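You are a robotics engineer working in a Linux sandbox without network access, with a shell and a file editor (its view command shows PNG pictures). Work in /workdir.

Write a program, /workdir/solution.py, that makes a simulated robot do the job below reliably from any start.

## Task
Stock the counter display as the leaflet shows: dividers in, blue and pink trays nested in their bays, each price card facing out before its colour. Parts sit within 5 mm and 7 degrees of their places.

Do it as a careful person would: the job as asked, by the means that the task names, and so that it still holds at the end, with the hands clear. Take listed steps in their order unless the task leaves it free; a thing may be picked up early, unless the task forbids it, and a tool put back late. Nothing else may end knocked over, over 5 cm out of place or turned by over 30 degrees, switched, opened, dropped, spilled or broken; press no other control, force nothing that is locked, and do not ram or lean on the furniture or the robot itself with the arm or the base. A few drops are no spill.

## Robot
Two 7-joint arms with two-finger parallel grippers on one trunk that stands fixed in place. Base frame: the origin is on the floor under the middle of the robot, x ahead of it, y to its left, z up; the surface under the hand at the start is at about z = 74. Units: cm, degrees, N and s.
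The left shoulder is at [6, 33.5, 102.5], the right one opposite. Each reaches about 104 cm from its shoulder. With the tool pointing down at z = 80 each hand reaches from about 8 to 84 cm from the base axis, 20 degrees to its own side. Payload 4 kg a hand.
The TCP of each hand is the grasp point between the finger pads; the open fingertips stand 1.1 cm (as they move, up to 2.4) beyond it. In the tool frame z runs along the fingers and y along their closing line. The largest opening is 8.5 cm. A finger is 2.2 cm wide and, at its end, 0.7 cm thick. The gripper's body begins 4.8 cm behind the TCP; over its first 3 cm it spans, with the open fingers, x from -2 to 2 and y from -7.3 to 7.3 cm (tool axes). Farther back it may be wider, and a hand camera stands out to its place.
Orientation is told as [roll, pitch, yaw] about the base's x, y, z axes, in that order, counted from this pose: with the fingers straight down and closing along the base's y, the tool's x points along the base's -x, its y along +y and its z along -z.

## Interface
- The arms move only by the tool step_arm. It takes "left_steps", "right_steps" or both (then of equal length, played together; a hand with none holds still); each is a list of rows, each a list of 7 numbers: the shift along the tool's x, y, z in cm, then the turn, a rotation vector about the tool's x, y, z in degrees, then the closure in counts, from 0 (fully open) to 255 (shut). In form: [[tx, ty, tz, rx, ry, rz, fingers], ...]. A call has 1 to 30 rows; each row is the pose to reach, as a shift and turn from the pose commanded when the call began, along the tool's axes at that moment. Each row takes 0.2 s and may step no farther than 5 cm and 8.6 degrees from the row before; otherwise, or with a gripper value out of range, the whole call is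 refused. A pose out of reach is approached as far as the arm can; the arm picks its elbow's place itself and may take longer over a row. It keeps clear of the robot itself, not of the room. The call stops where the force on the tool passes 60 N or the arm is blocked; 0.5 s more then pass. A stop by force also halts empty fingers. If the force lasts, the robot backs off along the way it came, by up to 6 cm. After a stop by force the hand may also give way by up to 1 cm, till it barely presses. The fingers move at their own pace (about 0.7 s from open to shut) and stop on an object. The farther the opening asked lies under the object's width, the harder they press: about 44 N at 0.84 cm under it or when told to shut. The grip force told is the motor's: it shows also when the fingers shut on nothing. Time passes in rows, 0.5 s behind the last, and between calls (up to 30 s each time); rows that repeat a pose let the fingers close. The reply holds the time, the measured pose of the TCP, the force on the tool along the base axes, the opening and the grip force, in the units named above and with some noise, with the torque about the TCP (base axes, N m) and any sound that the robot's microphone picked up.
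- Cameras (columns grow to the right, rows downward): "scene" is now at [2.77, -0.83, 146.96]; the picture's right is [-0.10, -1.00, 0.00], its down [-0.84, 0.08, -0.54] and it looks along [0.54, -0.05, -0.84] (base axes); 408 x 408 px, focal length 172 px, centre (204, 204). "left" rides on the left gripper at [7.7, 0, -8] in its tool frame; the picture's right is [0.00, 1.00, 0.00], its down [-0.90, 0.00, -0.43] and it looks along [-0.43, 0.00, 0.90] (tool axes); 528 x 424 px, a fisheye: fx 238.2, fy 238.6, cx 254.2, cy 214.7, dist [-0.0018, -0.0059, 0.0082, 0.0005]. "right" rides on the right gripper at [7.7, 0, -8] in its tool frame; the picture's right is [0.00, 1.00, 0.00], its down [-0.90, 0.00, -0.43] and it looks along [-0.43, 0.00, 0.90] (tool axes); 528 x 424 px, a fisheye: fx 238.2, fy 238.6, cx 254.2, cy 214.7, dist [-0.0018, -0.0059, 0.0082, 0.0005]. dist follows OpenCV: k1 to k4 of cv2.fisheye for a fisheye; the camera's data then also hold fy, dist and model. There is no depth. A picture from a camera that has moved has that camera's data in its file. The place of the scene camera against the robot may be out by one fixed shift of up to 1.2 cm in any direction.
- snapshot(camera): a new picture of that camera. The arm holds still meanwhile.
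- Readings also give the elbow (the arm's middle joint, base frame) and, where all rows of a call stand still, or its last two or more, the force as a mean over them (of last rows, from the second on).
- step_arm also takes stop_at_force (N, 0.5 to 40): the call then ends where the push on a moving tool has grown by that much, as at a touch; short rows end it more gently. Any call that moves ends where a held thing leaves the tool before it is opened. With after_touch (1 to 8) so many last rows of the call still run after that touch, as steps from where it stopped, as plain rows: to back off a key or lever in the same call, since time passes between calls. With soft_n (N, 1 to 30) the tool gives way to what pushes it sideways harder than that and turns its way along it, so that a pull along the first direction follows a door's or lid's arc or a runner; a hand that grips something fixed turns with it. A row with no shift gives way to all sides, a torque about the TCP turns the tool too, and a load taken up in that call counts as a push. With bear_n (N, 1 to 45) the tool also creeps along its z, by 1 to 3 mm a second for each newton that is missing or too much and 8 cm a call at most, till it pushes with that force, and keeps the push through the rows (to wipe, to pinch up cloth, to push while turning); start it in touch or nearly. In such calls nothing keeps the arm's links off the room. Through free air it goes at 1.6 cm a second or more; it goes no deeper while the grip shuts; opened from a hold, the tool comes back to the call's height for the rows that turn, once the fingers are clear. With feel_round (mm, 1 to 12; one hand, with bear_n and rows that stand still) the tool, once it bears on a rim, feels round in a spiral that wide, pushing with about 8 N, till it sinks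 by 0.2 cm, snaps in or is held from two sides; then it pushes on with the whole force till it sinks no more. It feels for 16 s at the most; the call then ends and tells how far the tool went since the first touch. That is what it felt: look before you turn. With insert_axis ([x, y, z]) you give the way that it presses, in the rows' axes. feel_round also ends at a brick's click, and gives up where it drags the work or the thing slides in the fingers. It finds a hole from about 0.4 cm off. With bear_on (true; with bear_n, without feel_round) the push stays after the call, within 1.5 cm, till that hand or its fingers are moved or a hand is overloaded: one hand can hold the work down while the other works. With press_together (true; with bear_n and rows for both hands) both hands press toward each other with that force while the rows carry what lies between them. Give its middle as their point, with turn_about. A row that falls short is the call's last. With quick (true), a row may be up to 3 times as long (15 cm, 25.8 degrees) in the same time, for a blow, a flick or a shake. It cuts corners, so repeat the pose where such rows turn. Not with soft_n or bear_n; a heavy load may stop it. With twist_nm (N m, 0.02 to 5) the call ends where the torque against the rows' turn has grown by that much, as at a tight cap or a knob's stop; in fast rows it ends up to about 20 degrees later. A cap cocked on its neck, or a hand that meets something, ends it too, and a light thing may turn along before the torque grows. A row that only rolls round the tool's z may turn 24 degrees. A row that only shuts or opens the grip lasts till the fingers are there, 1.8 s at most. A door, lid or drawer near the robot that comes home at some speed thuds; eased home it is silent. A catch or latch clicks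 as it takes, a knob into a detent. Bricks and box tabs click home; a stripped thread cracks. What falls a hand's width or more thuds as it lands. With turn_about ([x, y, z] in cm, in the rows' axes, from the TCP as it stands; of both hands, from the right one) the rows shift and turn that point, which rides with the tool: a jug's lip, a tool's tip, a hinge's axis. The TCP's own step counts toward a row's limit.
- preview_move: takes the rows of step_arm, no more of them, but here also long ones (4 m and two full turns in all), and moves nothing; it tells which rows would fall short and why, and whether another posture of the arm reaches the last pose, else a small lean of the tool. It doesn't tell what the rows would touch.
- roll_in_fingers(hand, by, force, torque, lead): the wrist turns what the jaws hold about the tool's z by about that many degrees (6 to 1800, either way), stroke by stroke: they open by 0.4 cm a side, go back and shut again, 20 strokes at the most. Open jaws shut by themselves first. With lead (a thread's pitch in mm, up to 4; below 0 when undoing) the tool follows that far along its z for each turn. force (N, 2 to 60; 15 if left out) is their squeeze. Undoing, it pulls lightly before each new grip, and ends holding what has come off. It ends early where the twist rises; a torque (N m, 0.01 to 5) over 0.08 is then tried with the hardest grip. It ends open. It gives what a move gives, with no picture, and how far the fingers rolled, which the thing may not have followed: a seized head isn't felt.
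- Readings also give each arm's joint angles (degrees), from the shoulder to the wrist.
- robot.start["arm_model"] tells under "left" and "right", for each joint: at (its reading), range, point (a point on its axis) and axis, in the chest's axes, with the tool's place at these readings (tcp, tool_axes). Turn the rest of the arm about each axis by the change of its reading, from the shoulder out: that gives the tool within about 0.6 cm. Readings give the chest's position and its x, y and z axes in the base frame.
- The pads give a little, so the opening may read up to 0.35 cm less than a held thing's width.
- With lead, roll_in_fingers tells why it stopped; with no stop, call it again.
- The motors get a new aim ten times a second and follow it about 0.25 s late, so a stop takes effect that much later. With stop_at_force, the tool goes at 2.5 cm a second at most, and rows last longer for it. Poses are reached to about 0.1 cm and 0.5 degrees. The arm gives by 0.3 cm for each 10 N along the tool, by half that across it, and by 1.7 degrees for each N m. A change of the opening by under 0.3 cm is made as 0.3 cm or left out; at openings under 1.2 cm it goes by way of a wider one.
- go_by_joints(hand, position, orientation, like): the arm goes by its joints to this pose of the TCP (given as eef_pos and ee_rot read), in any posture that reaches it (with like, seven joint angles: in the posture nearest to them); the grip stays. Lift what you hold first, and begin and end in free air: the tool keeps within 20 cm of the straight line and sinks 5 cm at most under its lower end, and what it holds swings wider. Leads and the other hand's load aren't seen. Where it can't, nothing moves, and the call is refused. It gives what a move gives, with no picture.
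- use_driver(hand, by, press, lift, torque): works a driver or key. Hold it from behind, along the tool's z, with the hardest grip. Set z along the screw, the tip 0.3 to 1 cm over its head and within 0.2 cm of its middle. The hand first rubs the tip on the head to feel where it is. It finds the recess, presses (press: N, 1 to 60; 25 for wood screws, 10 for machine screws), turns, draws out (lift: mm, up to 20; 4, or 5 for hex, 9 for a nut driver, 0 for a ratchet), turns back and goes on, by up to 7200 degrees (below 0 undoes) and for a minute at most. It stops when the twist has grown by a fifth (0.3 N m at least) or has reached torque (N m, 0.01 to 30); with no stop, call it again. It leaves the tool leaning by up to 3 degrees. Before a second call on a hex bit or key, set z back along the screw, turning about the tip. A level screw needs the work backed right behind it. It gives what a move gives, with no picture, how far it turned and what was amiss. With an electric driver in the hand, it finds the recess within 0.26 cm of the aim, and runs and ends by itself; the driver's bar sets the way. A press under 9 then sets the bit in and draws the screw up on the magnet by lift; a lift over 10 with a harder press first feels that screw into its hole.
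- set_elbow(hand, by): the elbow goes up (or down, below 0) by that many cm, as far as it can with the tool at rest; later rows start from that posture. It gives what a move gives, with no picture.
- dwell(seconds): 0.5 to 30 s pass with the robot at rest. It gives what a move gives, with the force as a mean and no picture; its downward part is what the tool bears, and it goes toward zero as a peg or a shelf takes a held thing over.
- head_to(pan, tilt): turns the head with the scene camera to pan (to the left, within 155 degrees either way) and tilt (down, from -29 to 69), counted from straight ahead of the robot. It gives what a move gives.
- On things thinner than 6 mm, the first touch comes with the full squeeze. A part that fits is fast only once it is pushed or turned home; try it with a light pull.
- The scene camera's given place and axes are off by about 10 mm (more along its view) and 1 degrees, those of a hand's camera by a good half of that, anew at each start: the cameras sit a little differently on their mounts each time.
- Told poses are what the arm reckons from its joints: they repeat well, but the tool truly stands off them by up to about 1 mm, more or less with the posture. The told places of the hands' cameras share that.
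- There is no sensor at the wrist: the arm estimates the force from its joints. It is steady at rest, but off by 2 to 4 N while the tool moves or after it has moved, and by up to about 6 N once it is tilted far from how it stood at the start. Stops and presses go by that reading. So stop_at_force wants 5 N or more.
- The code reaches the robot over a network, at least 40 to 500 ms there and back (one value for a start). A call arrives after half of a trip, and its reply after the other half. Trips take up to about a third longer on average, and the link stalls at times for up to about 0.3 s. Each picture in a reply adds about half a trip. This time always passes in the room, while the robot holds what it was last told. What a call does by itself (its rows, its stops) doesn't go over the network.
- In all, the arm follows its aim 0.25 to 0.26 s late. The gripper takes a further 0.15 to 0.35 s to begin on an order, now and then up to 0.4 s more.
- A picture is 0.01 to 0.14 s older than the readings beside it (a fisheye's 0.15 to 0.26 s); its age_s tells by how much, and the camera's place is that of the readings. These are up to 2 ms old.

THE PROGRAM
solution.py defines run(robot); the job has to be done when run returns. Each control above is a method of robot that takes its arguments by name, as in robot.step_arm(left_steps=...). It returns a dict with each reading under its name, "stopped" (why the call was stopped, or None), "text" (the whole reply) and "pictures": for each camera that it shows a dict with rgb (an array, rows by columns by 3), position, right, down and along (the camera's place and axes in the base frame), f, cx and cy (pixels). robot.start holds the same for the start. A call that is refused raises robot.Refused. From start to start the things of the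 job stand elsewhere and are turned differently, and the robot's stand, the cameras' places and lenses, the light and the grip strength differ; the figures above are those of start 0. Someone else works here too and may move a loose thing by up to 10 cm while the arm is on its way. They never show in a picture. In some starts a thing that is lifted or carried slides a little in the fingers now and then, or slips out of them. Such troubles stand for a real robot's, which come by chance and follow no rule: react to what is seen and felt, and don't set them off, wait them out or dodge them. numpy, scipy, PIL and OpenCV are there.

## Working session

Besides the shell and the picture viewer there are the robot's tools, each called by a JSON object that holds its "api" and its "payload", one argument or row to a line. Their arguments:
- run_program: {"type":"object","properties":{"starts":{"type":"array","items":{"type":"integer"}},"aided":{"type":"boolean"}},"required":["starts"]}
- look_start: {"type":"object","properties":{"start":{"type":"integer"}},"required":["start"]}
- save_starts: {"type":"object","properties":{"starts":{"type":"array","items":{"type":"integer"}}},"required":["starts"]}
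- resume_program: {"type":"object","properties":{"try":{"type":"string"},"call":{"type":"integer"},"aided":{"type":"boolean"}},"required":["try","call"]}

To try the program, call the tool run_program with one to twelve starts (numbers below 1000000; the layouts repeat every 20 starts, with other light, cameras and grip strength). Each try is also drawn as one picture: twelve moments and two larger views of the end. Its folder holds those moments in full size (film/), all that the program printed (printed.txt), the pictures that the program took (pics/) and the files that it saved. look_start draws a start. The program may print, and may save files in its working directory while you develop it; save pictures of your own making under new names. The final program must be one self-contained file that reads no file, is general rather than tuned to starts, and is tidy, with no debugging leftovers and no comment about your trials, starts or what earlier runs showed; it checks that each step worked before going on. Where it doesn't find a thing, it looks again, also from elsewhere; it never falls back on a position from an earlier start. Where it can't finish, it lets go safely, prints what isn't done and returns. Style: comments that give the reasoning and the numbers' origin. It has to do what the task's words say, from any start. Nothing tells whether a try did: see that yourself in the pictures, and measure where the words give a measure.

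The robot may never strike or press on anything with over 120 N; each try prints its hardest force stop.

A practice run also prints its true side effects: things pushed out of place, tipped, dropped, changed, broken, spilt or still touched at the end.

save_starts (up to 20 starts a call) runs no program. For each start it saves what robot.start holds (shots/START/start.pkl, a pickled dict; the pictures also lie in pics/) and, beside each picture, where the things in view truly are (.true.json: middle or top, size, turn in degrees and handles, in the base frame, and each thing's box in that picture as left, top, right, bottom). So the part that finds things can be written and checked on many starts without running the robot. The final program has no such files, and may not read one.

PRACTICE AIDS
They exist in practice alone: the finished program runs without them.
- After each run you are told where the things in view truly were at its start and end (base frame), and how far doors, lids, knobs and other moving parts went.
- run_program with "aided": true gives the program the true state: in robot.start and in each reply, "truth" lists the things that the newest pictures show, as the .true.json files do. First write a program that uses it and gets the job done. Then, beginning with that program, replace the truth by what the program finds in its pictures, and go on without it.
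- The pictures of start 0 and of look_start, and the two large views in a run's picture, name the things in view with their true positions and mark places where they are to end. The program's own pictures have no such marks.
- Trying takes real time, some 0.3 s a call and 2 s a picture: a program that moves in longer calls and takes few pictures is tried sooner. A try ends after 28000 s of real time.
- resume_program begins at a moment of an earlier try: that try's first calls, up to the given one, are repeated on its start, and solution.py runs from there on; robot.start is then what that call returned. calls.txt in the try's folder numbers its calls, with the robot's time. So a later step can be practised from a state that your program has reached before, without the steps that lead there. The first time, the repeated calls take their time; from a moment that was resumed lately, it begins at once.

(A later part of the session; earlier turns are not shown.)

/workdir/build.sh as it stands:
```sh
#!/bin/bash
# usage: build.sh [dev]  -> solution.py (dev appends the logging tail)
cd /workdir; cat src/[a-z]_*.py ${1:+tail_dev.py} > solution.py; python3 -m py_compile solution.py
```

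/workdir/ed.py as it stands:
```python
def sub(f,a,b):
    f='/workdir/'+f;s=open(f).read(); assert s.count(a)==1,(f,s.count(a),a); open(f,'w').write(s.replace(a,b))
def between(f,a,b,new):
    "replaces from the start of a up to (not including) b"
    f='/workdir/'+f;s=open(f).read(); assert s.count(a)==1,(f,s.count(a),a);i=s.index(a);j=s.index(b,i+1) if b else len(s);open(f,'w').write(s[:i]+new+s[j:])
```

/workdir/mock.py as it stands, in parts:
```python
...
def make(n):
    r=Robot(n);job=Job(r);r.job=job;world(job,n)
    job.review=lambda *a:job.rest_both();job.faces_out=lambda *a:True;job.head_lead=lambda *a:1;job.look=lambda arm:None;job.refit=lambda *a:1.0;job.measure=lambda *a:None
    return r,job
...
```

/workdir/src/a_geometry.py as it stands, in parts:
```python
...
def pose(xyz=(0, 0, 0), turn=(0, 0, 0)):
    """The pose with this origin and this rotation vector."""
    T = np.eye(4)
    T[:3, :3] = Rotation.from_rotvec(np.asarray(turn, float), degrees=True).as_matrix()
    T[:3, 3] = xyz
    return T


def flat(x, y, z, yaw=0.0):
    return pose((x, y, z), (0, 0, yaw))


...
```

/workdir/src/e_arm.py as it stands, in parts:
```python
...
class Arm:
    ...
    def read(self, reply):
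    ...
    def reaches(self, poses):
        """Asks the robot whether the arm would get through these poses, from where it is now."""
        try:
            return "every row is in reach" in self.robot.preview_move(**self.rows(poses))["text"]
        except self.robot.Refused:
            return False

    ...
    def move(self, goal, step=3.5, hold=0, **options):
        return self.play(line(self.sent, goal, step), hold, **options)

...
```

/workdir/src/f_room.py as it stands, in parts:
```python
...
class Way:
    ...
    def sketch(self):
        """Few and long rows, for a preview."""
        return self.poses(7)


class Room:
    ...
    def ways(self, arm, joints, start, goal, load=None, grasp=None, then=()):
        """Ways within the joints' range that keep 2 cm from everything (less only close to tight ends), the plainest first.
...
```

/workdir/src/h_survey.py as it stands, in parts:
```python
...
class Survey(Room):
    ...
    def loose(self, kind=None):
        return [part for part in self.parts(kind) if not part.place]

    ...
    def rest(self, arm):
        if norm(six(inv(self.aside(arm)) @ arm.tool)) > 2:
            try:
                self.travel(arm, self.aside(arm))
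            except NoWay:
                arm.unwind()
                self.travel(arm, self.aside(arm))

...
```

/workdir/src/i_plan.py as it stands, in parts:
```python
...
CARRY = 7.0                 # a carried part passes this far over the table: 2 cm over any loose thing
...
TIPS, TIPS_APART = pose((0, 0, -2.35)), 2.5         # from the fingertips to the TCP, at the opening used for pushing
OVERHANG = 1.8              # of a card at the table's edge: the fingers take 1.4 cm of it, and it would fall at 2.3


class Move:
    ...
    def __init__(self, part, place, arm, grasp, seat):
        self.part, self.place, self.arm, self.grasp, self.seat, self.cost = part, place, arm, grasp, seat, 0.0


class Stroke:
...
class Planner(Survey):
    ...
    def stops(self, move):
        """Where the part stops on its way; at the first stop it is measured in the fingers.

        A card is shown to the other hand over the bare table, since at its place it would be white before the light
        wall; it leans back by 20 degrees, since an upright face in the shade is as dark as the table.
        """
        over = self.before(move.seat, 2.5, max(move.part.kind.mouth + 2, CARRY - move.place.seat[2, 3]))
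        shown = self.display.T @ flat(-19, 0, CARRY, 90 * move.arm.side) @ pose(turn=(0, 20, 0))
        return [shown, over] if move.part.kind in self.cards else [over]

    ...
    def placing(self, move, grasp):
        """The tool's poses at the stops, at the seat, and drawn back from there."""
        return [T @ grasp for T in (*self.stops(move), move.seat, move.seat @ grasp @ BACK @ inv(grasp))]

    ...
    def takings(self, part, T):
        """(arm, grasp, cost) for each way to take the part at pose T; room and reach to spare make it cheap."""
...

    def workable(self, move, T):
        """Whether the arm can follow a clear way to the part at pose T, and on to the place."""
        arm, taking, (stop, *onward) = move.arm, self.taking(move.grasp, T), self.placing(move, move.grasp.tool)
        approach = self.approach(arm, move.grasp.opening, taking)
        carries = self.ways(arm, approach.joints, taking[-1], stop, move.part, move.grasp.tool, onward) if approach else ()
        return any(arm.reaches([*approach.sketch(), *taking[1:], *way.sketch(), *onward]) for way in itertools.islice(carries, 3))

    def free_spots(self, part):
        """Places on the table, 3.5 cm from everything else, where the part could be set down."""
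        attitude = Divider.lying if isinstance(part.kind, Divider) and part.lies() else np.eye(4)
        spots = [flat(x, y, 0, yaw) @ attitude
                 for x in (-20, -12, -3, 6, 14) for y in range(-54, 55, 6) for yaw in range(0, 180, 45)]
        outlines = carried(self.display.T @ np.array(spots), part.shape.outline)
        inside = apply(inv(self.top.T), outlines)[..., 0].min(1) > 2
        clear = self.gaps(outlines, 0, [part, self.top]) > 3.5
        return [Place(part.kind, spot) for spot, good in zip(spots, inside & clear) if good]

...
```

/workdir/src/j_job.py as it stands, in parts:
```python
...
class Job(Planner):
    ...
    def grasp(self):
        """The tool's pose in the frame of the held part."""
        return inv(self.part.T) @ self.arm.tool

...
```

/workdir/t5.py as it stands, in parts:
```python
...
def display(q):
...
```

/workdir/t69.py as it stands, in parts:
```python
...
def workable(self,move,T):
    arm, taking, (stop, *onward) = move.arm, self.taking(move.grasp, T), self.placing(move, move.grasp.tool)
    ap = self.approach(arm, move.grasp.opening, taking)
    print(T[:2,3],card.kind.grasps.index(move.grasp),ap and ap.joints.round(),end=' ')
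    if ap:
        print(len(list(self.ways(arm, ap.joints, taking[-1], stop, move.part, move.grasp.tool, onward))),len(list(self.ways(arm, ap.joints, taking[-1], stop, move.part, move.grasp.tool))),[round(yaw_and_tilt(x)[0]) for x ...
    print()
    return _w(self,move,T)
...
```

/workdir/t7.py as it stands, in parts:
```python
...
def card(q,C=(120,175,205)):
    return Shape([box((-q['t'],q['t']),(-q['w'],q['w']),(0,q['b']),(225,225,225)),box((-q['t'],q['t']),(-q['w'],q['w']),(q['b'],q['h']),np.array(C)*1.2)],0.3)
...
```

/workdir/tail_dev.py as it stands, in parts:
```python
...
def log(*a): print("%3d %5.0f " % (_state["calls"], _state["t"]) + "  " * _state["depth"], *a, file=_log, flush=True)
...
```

```bash
cd /workdir; cat src/c_models.py; sed -n 1,30p src/h_survey.py; sed -n 436,439p runs/032_start422/calls.txt; ls runs/032_start422/pics | tail -40 | tr '\n' ' '; grep -h "card" -A14 runs/0{29,30,32}_*/log.txt | grep "shift False" | cut -c1-110
```

```text
# ---------------------------------------------------------------- the things (sizes measured in close-up pictures)

DECK, RAIL = 2.2, 3.4       # heights of the display's deck and of its slotted rails
SLOTS = (-12.8, 0.0, 12.8)
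BAYS = {"blue": 6.4, "pink": -6.4}      # the leaflet has blue on the left, as seen from the front
CHANNEL_X, CHANNEL_FLOOR, CHANNEL_TOP = -10.06, 0.6, 2.76       # where the cards stand
NEST = 0.6                  # rise from one nested tray to the next


def display_shape():
    """Origin under the middle of the deck, x toward the header."""
    wall, rail, channel = (165, 163, 158), (105, 105, 108), (75, 75, 78)
    width = (-14.5, 14.5)
    header = box((9.6, 9.85), width, (0, 10), wall)
    solids = [box((-9.6, 9.6), width, (0, DECK), TINTS["grey"]), box((-9.85, -9.6), width, (0, RAIL), wall), header,
              box((9.58, 9.6), (-14.3, 14.3), (7.1, 9.9), TINTS["green"])]
    ends = [-14.5, *(y + side * 0.35 for y in SLOTS for side in (-1, 1)), 14.5]
    solids += [box(xs, ys, (DECK, RAIL), rail) for xs in ((-9.6, -8.5), (8.5, 9.6)) for ys in zip(ends[::2], ends[1::2])]
    for y in BAYS.values():
        solids.append(box((-10.45, -9.85), (y - 2.5, y + 2.5), (0.2, 1.03), channel))
        for side in (-1, 1):
            solids += [box((-10.3, -9.85), (y + side * 3.13, y + side * 3.31), (0.2, CHANNEL_TOP), channel),
                       box((-10.45, -10.3), (y + side * 2.5, y + side * 3.31), (0.2, CHANNEL_TOP), channel)]
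    return Shape(solids, 0.6, [box((-10.45, 9.85), width, (0, RAIL), wall), header])


def divider_shape():
    """Origin under the middle of the foot, x along the plate."""
    outline = (9.45, 0), (9.45, 4), (9.15, 4.7), (8.45, 5)
    plate = Solid([(side * x, y, z) for side in (-1, 1) for y in (-0.15, 0.15) for x, z in outline], (205, 203, 198))
    return Shape([plate, box((-7.5, 7.5), (-0.9, 0.9), (0, 0.2), (170, 168, 162))], 0.45)


def tray_shape(tint):
    """Origin under the middle of the floor, x along the tray. The walls slope by 28 degrees up to a bead."""
    colour = np.array(TINTS[tint])
    solids = [box((-5.8, 5.8), (-3.36, 3.36), (0, 0.15), colour)]
    ring = [(1, 1), (-1, 1), (-1, -1), (1, -1)]
    for pair in zip(ring, ring[1:] + ring[:1]):
        solids += [Solid([(sx * (x - d), sy * (y - d), z) for sx, sy in pair for d in (0, 0.2)
                          for x, y, z in ((5.8, 3.36, 0), (7.7, 5.2, 3.6))], colour),
                   Solid([(sx * (7.75 - d), sy * (5.25 - d), z) for sx, sy in pair for d in (0, 0.3) for z in (3.4, 3.7)],
                         1.1 * colour)]
    outline = (5.8, 3.36, 0), (7.8, 5.3, 3.4), (7.8, 5.3, 3.7)
    return Shape(solids, 0.6, [Solid([(sx * x, sy * y, z) for sx, sy in ring for x, y, z in outline], colour)])


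def card_shape(tint):
    """Origin in the middle of the lower edge; the printed face looks along -x and is cream below a coloured band."""
    body = box((-0.08, 0.08), (-2.85, 2.85), (0, 4.6), 1.1 * np.array(TINTS[tint]))
    return Shape([body], 0.25, paint=[box((-0.09, -0.08), (-2.85, 2.85), (0, 3.24), (230, 218, 195))])


def block_shape():
    """The wooden stand of the cards, with two slots across x."""
    wood, width = TINTS["wood"], (-3.75, 3.75)
    ribs = [box((x + side * 0.16, x + side * 1.35), width, (0.8, 2), wood) for x in (-2.5, 2.5) for side in (-1, 1)]
    return Shape([box((-3.85, 3.85), width, (0, 0.8), wood), *ribs], 0.5, [box((-3.85, 3.85), width, (0, 2), wood)])


def table_shape():
    """The table, which stands in a corner of the room. Origin at the top's free corner, at the front left."""
    top, floor = ((0, 70), (-140, 0)), box((-200, 70), (-140, 200), (-75, -74), (190, 165, 145))
    walls = [box((-60, 90), (-170, -138), (0, 99), UNKNOWN), box((72, 90), (-170, 30), (0, 99), UNKNOWN)]
    return Shape([box(*top, (-2.5, -0.1), TINTS["table"])], 2.0, [box(*top, (-74, 0), UNKNOWN), *walls], [floor, *walls])


DISPLAY, BLOCK, TOP = display_shape(), block_shape(), table_shape()
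LEAFLET = Shape([Solid([(x + d, y, z) for d in (0, 0.3) for y in (-21, 21) for x, z in ((-4, 0), (9.7, 26.4))],
                       (190, 186, 175))], 1.0)      # an A3 board that leans back by 28 degrees
CARTON = Shape([box((-7.5, 7.5), (-15, 9.5), (0, 13), UNKNOWN)], 3.0)       # oversize: it is only placed by its colour
STAND = Shape([box((-10, 15.5), (-45.5, 45.5), (70, 74), (60, 60, 65))], 50.0)      # the plate that bears the arms


def gripper_shape(opening):
    """What the gripper hides from its own camera, in the tool frame. The tips draw back as the fingers open."""
    inner, tip = opening / 2, np.interp(opening, (0, 4, 8.5), (2.5, 2.3, 1.3))
    solids = [box((-3.8, 3.8), (-3.8, 3.8), (-9, -6.0), UNKNOWN)]
    for side in (-1, 1):
        pad = [(inner - 0.1, tip), (inner + 0.9, tip), (inner + 1.5, tip - 0.7), (inner + 1.5, tip - 4), (inner - 0.1, tip - 4)]
        links = [(inner, tip - 3.9), (inner + 3.1, tip - 4.1), (7.0, -6.8), (1, -8), (0.5 * inner, tip - 6.5)]
        solids += [Solid([(x, side * y, z) for x in (-half, half) for y, z in outline], UNKNOWN)
                   for outline, half in ((pad, 1.2), (links, 1.5))]
    return Shape(solids, 3.0)


# ---------------------------------------------------------------- looking at the table

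STEADY = [0.04] * 3 + [0.05] * 3        # scatter of a hand camera's pose from one posture to the next
OVERVIEWS = [((30, 16, 90), (55, 42, 35), (62, 30, 160), (32, 45, 180)),        # x, y and yaw for the left hand
             ((45, 10, 200), (68, 18, 120), (45, 55, 90), (28, 32, 40))]
BLOCK_PLAY = (0.8, 0.8, 0.03, 0.05, 0.05, 5)
TUMBLE_PLAY = (1, 0.5, 0.5, 12, 4, 4)       # pictures tell least about a slide along, and a roll about, the long axis
DOUBTFUL, FOUND, SURE = 0.35, 0.65, 0.85        # shares of a part's edges that pictures confirm; true fits mostly reach 0.8


def steady(views):
    return [Free(STEADY, [view]) for view in views]


class Survey(Room):
    """Finds the things and keeps track of them."""

    def __init__(self, robot):
        super().__init__(robot)
        self.places = leaflet_steps()
        self.kinds = list(dict.fromkeys(place.kind for place in self.places))
        self.cards = [kind for kind in self.kinds if isinstance(kind, Card)]
        self.display, self.lost = None, []

    def parts(self, kind=None):
        return [body for body in self.bodies if isinstance(body, Part) and kind in (None, body.kind)]

    def loose(self, kind=None):
436 823.2 s snapshot
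437 824.9 s step_arm
438 827.4 s step_arm
439 829.1 s step_arm
519_left.json 519_left.png 523_right.json 523_right.png 528_right.json 528_right.png 529_left.json 529_left.png 532_right.json 532_right.png 553_right.json 553_right.png 558_right.json 558_right.png 562_right.json 562_right.png 570_right.json 570_right.png 585_right.json 585_right.png 586_left.json 586_left.png 589_right.json 589_right.png 598_left.json 598_left.png 603_left.json 603_left.png 611_right.json 611_right.png 622_right.json 622_right.png 623_left.json 623_left.png 626_right.json 626_right.png 637_right.json 637_right.png 641_right.json 641_right.png 715  1558    shift False off [-0.   -0.03  0.48 -0.07  0.02  0.14] z 0.94 open 0.15 j [45. 61.  0. 50.  0. 69.
 99   179    shift False off [-0.03 -0.01  0.15 -0.    0.79  0.04] z 2.23 open 0.27 j [ 27.  40.  -3.  99.   4
 96   176    shift False off [-0.06  0.03  0.24  0.01 -0.09  0.04] z 2.29 open 0.28 j [-10.  37. -20. 110.  20
468   908    shift False off [0.03 0.03 0.16 0.05 0.09 0.24] z 0.61 open 0.15 j [  5.  30. -16. 126.  18.  27.
685  1657    shift False off [ 0.02 -0.02  0.28  0.08  0.02 -0.18] z 0.67 open 0.15 j [ -0.  61. -66.  92.  60
 99   187    shift False off [-0.07 -0.    0.19  0.01  0.06 -0.16] z 2.25 open 0.29 j [ 20.  55.  -4.  65.   4
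532  1089    shift False off [ 0.04 -0.06  0.2  -0.19 -0.19  0.01] z 0.65 open 0.14 j [ 12.  28.  -6. 126.   6
429   820    shift False off [0.01 0.07 1.67 0.16 0.11 0.01] z 2.15 open 0.17 j [ 42.  32.   6. 113.  -6.  35.
472   907    shift False off [-0.01  0.02  0.19 -0.14  0.13 -0.12] z 0.70 open 0.17 j [ 11.  37. -23. 110.  23
429   863    shift False off [ 0.01 -0.02  0.16 -0.11 -0.17  0.25] z 0.69 open 0.16 j [ 19.  33. -17. 118.  18
 95   178    shift False off [ 0.01 -0.05  0.2  -0.1  -0.44  0.07] z 2.29 open 0.3 j [  5.  50.  -6.  76.   6.
446   857    shift False off [ 0.04  0.01  0.15 -0.05  0.04  0.03] z 0.66 open 0.16 j [ 17.  30. -10. 122.  11
 96   172    shift False off [-0.09 -0.02  0.16  0.13  0.55 -0.03] z 2.24 open 0.27 j [  3.  45. -10.  87.  10
644  1239    shift False off [ 0.05  0.08  3.02 -0.03  0.13 -0.01] z 3.46 open 0.16 j [  5.  36. -21. 103.  18
438   827    shift False off [ 0.04 -0.    1.54 -0.04  0.14 -0.03] z 2.79 open 0.17 j [53. 52. -9. 70. 15. 72.
 97   192    shift False off [ 0.04  0.01  0.23  0.01 -0.27  0.05] z 2.32 open 0.29 j [ -7.  36. -16. 109.  16
431   892    shift False off [0.04 0.02 0.15 0.06 0.04 0.13] z 0.70 open 0.14 j [  4.  30. -17. 126.  18.  27.
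 98   212    shift False off [-0.06 -0.03  0.22 -0.    0.03  0.01] z 2.29 open 0.27 j [ 24.  54.   4.  65.  -4
 99   179    shift False off [ 0.05  0.    0.19 -0.2   0.02  0.  ] z 2.26 open 0.28 j [ -1.  35.  -8. 110.   8
555  1048    shift False off [ 0.02 -0.03  0.18  0.11 -0.08  0.28] z 0.70 open 0.16 j [  4.  29. -16. 126.  17
 99   182    shift False off [ 0.01 -0.01  0.16  0.05 -0.01  0.13] z 2.22 open 0.29 j [ 20.  38.  -6. 102.   5
 96   173    shift False off [-0.04  0.    0.18 -0.01  0.04 -0.11] z 2.29 open 0.29 j [ 10.  50.  -5.  73.   5
 97   186    shift False off [-0.03  0.01  0.23  0.01  0.15 -0.03] z 2.26 open 0.28 j [  2.  40. -11.  98.  11
```

```bash
cd /workdir; cat > t72.py <<'E'
import glob,re,numpy as np
np.set_printoptions(precision=2,suppress=True,linewidth=200)
rows=[]
for f in sorted(glob.glob('runs/0[23][0-9]_start[24]*/log.txt')):
    L=open(f).read().split('\n');cur=None
    for l in L:
        m=re.search(r'choose \((\w+ card)\[.*\], (\w+), (\d+), place\[-10',l)
        if m: cur=dict(f=f[5:17],name=m[1],arm=m[2],g=int(m[3]),D=[],fail=0)
        elif 'choose' in l: cur=None
        if not cur: continue
        m=re.search(r'held: \[(.*?)\] D \[(.*?)\]',l)
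        if m: cur['D'].append(np.array(m[2].split(),float))
        m=re.search(r'shift False off .* z ([\d.]+)',l)
        if m and float(m[1])>1.9: cur['fail']+=1
        m=re.search(r'seated: .* D \[(.*?)\].* est \[(.*?)\]',l)
        if m and len(cur['D'])>1:
            est=np.array(m[2].split(),float);e=est[1]-6.4*np.sign(est[1])
            print(cur['f'],cur['name'],cur['arm'],cur['g'],'fail',cur['fail'],'2nd D',cur['D'][-1][[0,1,3]],'seated D',np.array(m[1].split(),float)[[0,1,3]],'y off %.2f'%e);rows.append((cur['D'][-1][1],cur['D'][-1][3],e,cur['g']));cur=None
R=np.array(rows);print(len(R),R.std(0),np.corrcoef(R.T)[2])
E
python3 t72.py; grep -n "def fit" -A75 src/b_vision.py
```

```text
023_start218 pink card left 54 fail 0 2nd D [-0.01 -0.12 -0.09] seated D [-0.06 -0.02  0.05] y off 0.08
023_start218 pink card right 1 fail 0 2nd D [ 0.01  0.04 -0.09] seated D [-0.08 -0.04  0.11] y off 0.06
026_start210 blue card left 63 fail 0 2nd D [-0.07 -0.02 -0.09] seated D [ 0.05 -0.07  0.05] y off -0.04
026_start210 pink card right 0 fail 0 2nd D [ 0.01  0.11 -0.14] seated D [-0.06 -0.07  0.2 ] y off 0.09
028_start205 blue card right 0 fail 0 2nd D [ 0.05 -0.04  0.05] seated D [-0.08  0.08 -0.15] y off -0.05
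028_start205 pink card right 0 fail 0 2nd D [0.03 0.01 0.05] seated D [-0.01 -0.03 -0.02] y off 0.06
029_start400 blue card right 5 fail 0 2nd D [ 0.04 -0.01  0.07] seated D [-0.04 -0.01 -0.07] y off 0.13
029_start400 pink card left 46 fail 0 2nd D [ 0.01 -0.01  0.02] seated D [-0.03  0.07  0.07] y off -0.04
029_start401 blue card right 0 fail 0 2nd D [ 0.01  0.02 -0.03] seated D [ 0.01 -0.04  0.07] y off 0.13
029_start401 pink card right 0 fail 0 2nd D [ 0.02  0.05 -0.13] seated D [ 0.01 -0.07  0.19] y off 0.15
029_start402 blue card right 0 fail 0 2nd D [ 0.06 -0.08  0.08] seated D [-0.1   0.05 -0.2 ] y off 0.01
029_start402 pink card right 0 fail 0 2nd D [ 0.02 -0.04 -0.09] seated D [-0.07  0.04  0.08] y off 0.01
029_start403 blue card right 0 fail 0 2nd D [ 0.03 -0.06  0.01] seated D [ 0.03 -0.04  0.01] y off 0.08
029_start403 pink card right 0 fail 0 2nd D [ 0.03 -0.02  0.15] seated D [ 0.04  0.08 -0.16] y off -0.06
029_start404 blue card left 45 fail 0 2nd D [-0.08  0.02  0.04] seated D [ 0.07 -0.02 -0.15] y off -0.01
029_start404 pink card right 0 fail 0 2nd D [ 0.02 -0.01 -0.14] seated D [-0.01 -0.01  0.13] y off 0.11
029_start405 blue card right 0 fail 0 2nd D [-0.01 -0.07  0.11] seated D [ 0.11  0.03 -0.2 ] y off 0.03
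029_start405 pink card right 0 fail 0 2nd D [-0.01 -0.06 -0.22] seated D [ 0.02 -0.02  0.32] y off 0.07
029_start406 blue card right 1 fail 0 2nd D [-0.01  0.01  0.02] seated D [-0.12  0.03 -0.14] y off -0.06
029_start406 pink card right 0 fail 0 2nd D [ 0.    0.01 -0.11] seated D [-0.04 -0.04  0.11] y off 0.10
029_start407 blue card right 0 fail 0 2nd D [0.05 0.03 0.11] seated D [-0.05  0.02 -0.12] y off 0.11
029_start407 pink card right 0 fail 0 2nd D [ 0.02  0.17 -0.23] seated D [-0.02 -0.06  0.25] y off 0.11
029_start408 blue card right 0 fail 0 2nd D [ 0.02  0.03 -0.02] seated D [ 0.02  0.09 -0.03] y off 0.02
029_start408 pink card right 0 fail 1 2nd D [-0.02  0.03 -0.03] seated D [ 0.03 -0.04  0.02] y off 0.05
029_start409 blue card right 0 fail 0 2nd D [-0.    0.04  0.02] seated D [-0.01 -0.06 -0.01] y off 0.08
029_start409 pink card right 18 fail 0 2nd D [ 0.02  0.11 -0.1 ] seated D [-0.07 -0.09  0.13] y off 0.07
030_start410 blue card right 0 fail 0 2nd D [0.08 0.09 0.29] seated D [-0.09 -0.11 -0.38] y off 0.05
030_start410 pink card right 0 fail 0 2nd D [0.01 0.04 0.08] seated D [-0.08  0.    0.01] y off 0.01
030_start412 blue card left 72 fail 0 2nd D [-0.02 -0.08 -0.09] seated D [0.02 0.09 0.03] y off 0.09
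030_start412 pink card right 0 fail 0 2nd D [0.03 0.1  0.03] seated D [-0.04  0.01  0.01] y off 0.03
030_start413 blue card left 46 fail 0 2nd D [-0.03 -0.01 -0.11] seated D [ 0.01 -0.05  0.08] y off -0.13
030_start413 pink card left 45 fail 0 2nd D [-0.02 -0.02 -0.07] seated D [-0.05 -0.01 -0.02] y off 0.08
030_start414 blue card right 0 fail 0 2nd D [0.02 0.01 0.1 ] seated D [ 0.   -0.02 -0.09] y off 0.11
030_start414 pink card right 0 fail 0 2nd D [ 0.07  0.01 -0.18] seated D [-0.03 -0.05  0.2 ] y off 0.08
030_start415 blue card right 0 fail 0 2nd D [0.04 0.02 0.15] seated D [-0.   -0.02 -0.18] y off 0.00
030_start415 pink card right 0 fail 0 2nd D [ 0.04  0.01 -0.11] seated D [-0.02 -0.02  0.11] y off 0.07
030_start416 blue card right 0 fail 0 2nd D [ 0.02  0.04 -0.06] seated D [-0.05 -0.04  0.04] y off 0.06
030_start416 pink card right 0 fail 0 2nd D [ 0.01  0.08 -0.09] seated D [-0.07  0.    0.07] y off 0.12
030_start417 blue card right 0 fail 0 2nd D [-0.    0.05  0.02] seated D [-0.02 -0.05 -0.06] y off 0.05
030_start417 pink card right 0 fail 0 2nd D [0.03 0.07 0.01] seated D [-0.04 -0.01 -0.03] y off 0.12
030_start418 blue card right 0 fail 0 2nd D [0.04 0.01 0.17] seated D [-0.12 -0.05 -0.12] y off 0.04
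030_start418 pink card right 0 fail 0 2nd D [ 0.09  0.05 -0.05] seated D [-0.1  -0.02  0.06] y off 0.04
030_start419 blue card right 0 fail 0 2nd D [-0.01  0.    0.02] seated D [-0.04  0.02 -0.09] y off 0.09
030_start419 pink card right 0 fail 0 2nd D [ 0.04  0.08 -0.05] seated D [-0.06  0.03  0.02] y off 0.06
031_start411 blue card right 0 fail 0 2nd D [-0.02 -0.04 -0.01] seated D [ 0.01 -0.06 -0.04] y off 0.13
031_start411 pink card right 0 fail 0 2nd D [ 0.03 -0.07 -0.17] seated D [ 0.01 -0.02  0.14] y off 0.05
032_start420 blue card right 23 fail 0 2nd D [-0.04 -0.05 -0.09] seated D [0.01 0.02 0.09] y off 0.14
032_start420 pink card right 1 fail 0 2nd D [-0.02 -0.02 -0.14] seated D [-0.06 -0.02  0.16] y off 0.12
032_start421 blue card left 76 fail 0 2nd D [ 0.01 -0.01 -0.08] seated D [0.02 0.04 0.12] y off -0.02
032_start421 pink card right 0 fail 1 2nd D [ 0.07 -0.07  0.25] seated D [-0.06  0.15 -0.16] y off -0.10
032_start422 blue card right 0 fail 0 2nd D [ 0.01  0.01 -0.03] seated D [-0.06  0.03 -0.1 ] y off 0.04
032_start422 pink card right 0 fail 0 2nd D [ 0.05 -0.11  0.15] seated D [ 0.    0.12 -0.16] y off -0.14
032_start423 blue card right 0 fail 0 2nd D [0.   0.07 0.01] seated D [-0.03 -0.    0.06] y off -0.07
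032_start423 pink card right 0 fail 0 2nd D [ 0.    0.1  -0.23] seated D [-0.09 -0.03  0.31] y off 0.10
032_start424 blue card right 1 fail 0 2nd D [0.02 0.09 0.12] seated D [-0.23 -0.07 -0.18] y off 0.00
032_start424 pink card right 0 fail 0 2nd D [-0.05 -0.04  0.14] seated D [-0.04  0.1  -0.11] y off -0.09
032_start425 blue card right 0 fail 0 2nd D [ 0.03 -0.03  0.24] seated D [-0.03  0.08 -0.27] y off -0.16
032_start425 pink card right 0 fail 0 2nd D [0.02 0.06 0.01] seated D [-0.05 -0.07  0.04] y off 0.12
032_start426 blue card right 1 fail 0 2nd D [-0.01  0.07 -0.05] seated D [ 0.12 -0.01  0.05] y off 0.05
032_start426 pink card right 0 fail 0 2nd D [0.02 0.04 0.  ] seated D [-0.04 -0.02  0.01] y off 0.06
032_start427 blue card right 0 fail 0 2nd D [0.01 0.03 0.04] seated D [-0.03 -0.01 -0.02] y off -0.01
032_start427 pink card right 0 fail 0 2nd D [0.01 0.02 0.03] seated D [-0.    0.06 -0.08] y off -0.10
032_start428 blue card right 0 fail 0 2nd D [ 0.03 -0.02  0.04] seated D [ 0.    0.01 -0.09] y off -0.08
032_start428 pink card right 0 fail 0 2nd D [ 0.02 -0.01 -0.01] seated D [ 0.01 -0.02  0.02] y off 0.01
032_start429 blue card right 0 fail 0 2nd D [0.   0.11 0.13] seated D [-0.01 -0.03 -0.07] y off 0.02
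032_start429 pink card right 0 fail 0 2nd D [-0.03  0.09 -0.15] seated D [-0.   -0.03  0.16] y off 0.11
032_start430 blue card right 0 fail 0 2nd D [ 0.05 -0.04  0.05] seated D [ 0.03  0.08 -0.17] y off -0.13
032_start430 pink card right 0 fail 0 2nd D [0.02 0.03 0.03] seated D [-0.03  0.    0.1 ] y off 0.00
68 [ 0.06  0.11  0.08 18.54] [ 0.3  -0.48  1.   -0.1 ]
286:def fit(views, bodies, scene, unknowns, reaches=(10, 4, 3)):
287-    """Moves the unknowns till the bodies' edges lie on those in the pictures; each round searches `reach` px."""
288-    sigma = np.concatenate([free.sigma for free in unknowns])
289-    scene = [*bodies, *(body for body in scene if body not in bodies)]
290-    for reach in reaches if views else ():
291-        for view in views:
292-            view.learn_light(bodies[:1], scene, 0.4 * (reach - 4))
293-        matches = [Matches(view, body, scene, reach) for view in views for body in bodies]
294-        slopes = [np.hstack([free.slopes(m) for free in unknowns]) for m in matches]
295-        J, so_far = np.vstack(slopes), np.concatenate([free.value for free in unknowns])
296-        change = best_overall(matches, J, sigma, so_far) if reach > 5 else np.zeros(len(sigma))
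297-        for spread in np.geomspace(min(reach, 4), min(reach, 4) / 4, 6):
298-            shift, score = np.hstack([m.nearest(s @ change, spread) for m, s in zip(matches, slopes)])
299-            weight = 2.0 * score ** 4 / (1 + (2 * (shift - J @ change) / spread) ** 2) ** 2 / max(1.0, spread) ** 2
300-            normal = J.T @ (weight[:, None] * J) + np.diag(sigma ** -2)
301-            change = np.linalg.solve(normal, J.T @ (weight * shift) - so_far / sigma ** 2)
302-        for free, by in zip(unknowns, change.reshape(-1, 6)):
303-            free.step(by)
304-
305-
306-def agreement(views, body, scene):
307-    """The share of the body's visible edge points that the pictures confirm."""
308-    found = [point for view in views for point in Matches(view, body, scene, 3).agreeing()]
309-    return sum(found) / max(len(found), 8)
```

```bash
cd /workdir; cat > t73.py <<'E'
"is there a workable ledge for each layout, card and face?"
from mock import *
for n in map(int,sys.argv[1:]):
  out=[];t=time.time()
  for k in (10,11):
   for face in (0,180):
    r,job=make(n)
    for arm in job.arms: job.rest(arm)
    for pl in job.places[:k]:
        p=job.loose(pl.kind)[0];p.T=job.display.T@pl.seat;p.place=pl
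    pl=job.places[k];card=job.loose(pl.kind)[0]
    card.T=job.display.T@flat(-20,0,.08,0)@pose(turn=(0,90,0))@flat(0,0,0,face)
    spots = [job.top.T @ flat(x, y, 0.08, yaw) @ pose((OVERHANG - 4.6, 0, 0), (0, 90, 0)) @ flat(0, 0, 0, 90 + 90 * np.sign(card.T[2,0]))
                 for away in range(5, 26, 4) for x, y, yaw in ((0, -away, 180), (away, 0, 90))]
    moves = [(move, T) for T in spots for move in job.moves(card, pl, job.takings(card, T))[:8]]
    ok=[job.workable(m,T) for m,T in sorted(moves,key=lambda e:e[0].cost)]
    out.append('%2d/%2d'%(sum(ok),len(ok)))
  print(n,job.display.T[:2,3].round(),*out,'%.0fs'%(time.time()-t),flush=True)
E
./build.sh dev; (python3 t73.py 0 1 2 3 4 5 6 7 8 9 >a.txt 2>&1 & python3 t73.py 10 11 12 13 14 15 16 17 18 19 > b.txt 2>&1; wait); cat a.txt b.txt
```

```text
0 [63. -7.] 23/39 11/39  6/18 11/31 32s
1 [ 58. -12.] 13/56  0/56  3/43  3/16 39s
2 [48.  3.] 32/48 17/41 32/48 18/41 37s
3 [ 48. -17.] 21/56 25/56 22/48  2/12 60s
4 [58. -2.] 14/35 12/35 11/31 13/35 37s
5 [53.  3.] 36/48 21/41 36/48 21/41 34s
6 [63.  3.] 36/48 18/48 28/40 18/48 45s
7 [ 48. -17.] 17/56 25/56 18/48  2/12 59s
8 [48. -2.] 17/35 11/35 17/35 11/35 40s
9 [63. -7.] 20/39  7/39  5/18  7/31 31s
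10 [58. -2.] 16/35 12/35 13/31 13/35 33s
11 [ 53. -12.] 15/64 12/64 21/57  3/18 59s
12 [ 58. -12.] 13/56  1/56  3/43  4/16 46s
13 [53. -2.] 26/35 11/35 25/35 11/35 29s
14 [ 58. -12.] 25/56  4/56 17/43  4/16 56s
15 [53. -7.] 22/43  7/43 17/39  9/27 37s
16 [ 58. -12.] 13/56  0/56  3/43  3/16 47s
17 [48. -7.] 12/42  6/42 10/41  6/24 37s
18 [ 63. -12.]  7/42  4/18  1/34  5/18 32s
19 [ 48. -12.] 15/64 15/64 20/57  3/20 67s
```

```bash
cd /workdir; cp -r src old/src_032b; python3 - <<'E'
from ed import *
sub('src/i_plan.py','''        self.part, self.place, self.arm, self.grasp, self.seat, self.cost = part, place, arm, grasp, seat, 0.0
''','''        self.part, self.place, self.arm, self.grasp, self.seat, self.cost = part, place, arm, grasp, seat, 0.0
        self.showing = SHOWINGS[0]
''')
sub('src/i_plan.py','''and it would fall at 2.3
''','''and it would fall at 2.3
SHOWINGS = ((-19, 0), (-19, 14), (-13, 26))     # where a card may be shown: before the display, and to the hand's own side
''')
sub('src/i_plan.py','''        shown = self.display.T @ flat(-19, 0, CARRY, 90 * move.arm.side) @ pose(turn=(0, 20, 0))
''','''        (x, y), side = move.showing, move.arm.side
        shown = self.display.T @ flat(x, y * side, CARRY, 90 * side) @ pose(turn=(0, 20, 0))
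''')
between('src/i_plan.py','''    def workable(self, move, T):''','''    def free_spots''','''    def workable(self, move, T):
        """Whether the arm can follow a clear way to the part at pose T, and on to the place. Sets where a card is shown."""
        arm, taking = move.arm, self.taking(move.grasp, T)
        approach = self.approach(arm, move.grasp.opening, taking)
        for move.showing in SHOWINGS[:None if move.part.kind in self.cards else 1] if approach else ():
            stop, *onward = self.placing(move, move.grasp.tool)
            for way in itertools.islice(self.ways(arm, approach.joints, taking[-1], stop, move.part, move.grasp.tool, onward), 3):
                if arm.reaches([*approach.sketch(), *taking[1:], *way.sketch(), *onward]):
                    return True
        return False

''')
sub('t73.py',"ok=[job.workable(m,T) for m,T in sorted(moves,key=lambda e:e[0].cost)]\n    out.append('%2d/%2d'%(sum(ok),len(ok)))","ok=[SHOWINGS.index(m.showing) if job.workable(m,T) else -1 for m,T in sorted(moves,key=lambda e:e[0].cost)]\n    out.append('%s/%2d'%([ok.count(i) for i in range(len(SHOWINGS))],len(ok)))")
E
./build.sh dev; (python3 t73.py 1 3 9 11 12  >a.txt 2>&1 & python3 t73.py 14 16 17 18 19 > b.txt 2>&1; wait); cat a.txt b.txt
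```

```text
1 [ 58. -12.] [13, 0, 3]/56 [0, 0, 8]/56 [3, 0, 1]/43 [3, 0, 8]/16 56s
3 [ 48. -17.] [21, 0, 0]/56 [25, 0, 2]/56 [22, 0, 0]/48 [2, 0, 0]/12 106s
9 [63. -7.] [20, 5, 3]/39 [7, 6, 12]/39 [5, 4, 0]/18 [7, 6, 12]/31 47s
11 [ 53. -12.] [15, 0, 0]/64 [12, 0, 9]/64 [21, 0, 0]/57 [3, 0, 1]/18 119s
12 [ 58. -12.] [13, 0, 3]/56 [1, 0, 9]/56 [3, 0, 1]/43 [4, 0, 9]/16 56s
14 [ 58. -12.] [25, 0, 4]/56 [4, 5, 14]/56 [17, 0, 0]/43 [4, 0, 7]/16 91s
16 [ 58. -12.] [13, 0, 3]/56 [0, 0, 9]/56 [3, 0, 1]/43 [3, 0, 9]/16 56s
17 [48. -7.] [12, 3, 1]/42 [6, 0, 0]/42 [10, 1, 6]/41 [6, 0, 0]/24 45s
18 [ 63. -12.] [7, 0, 5]/42 [4, 2, 11]/18 [1, 0, 2]/34 [5, 2, 11]/18 39s
19 [ 48. -12.] [15, 0, 0]/64 [15, 0, 4]/64 [20, 0, 0]/57 [3, 0, 0]/20 112s
```

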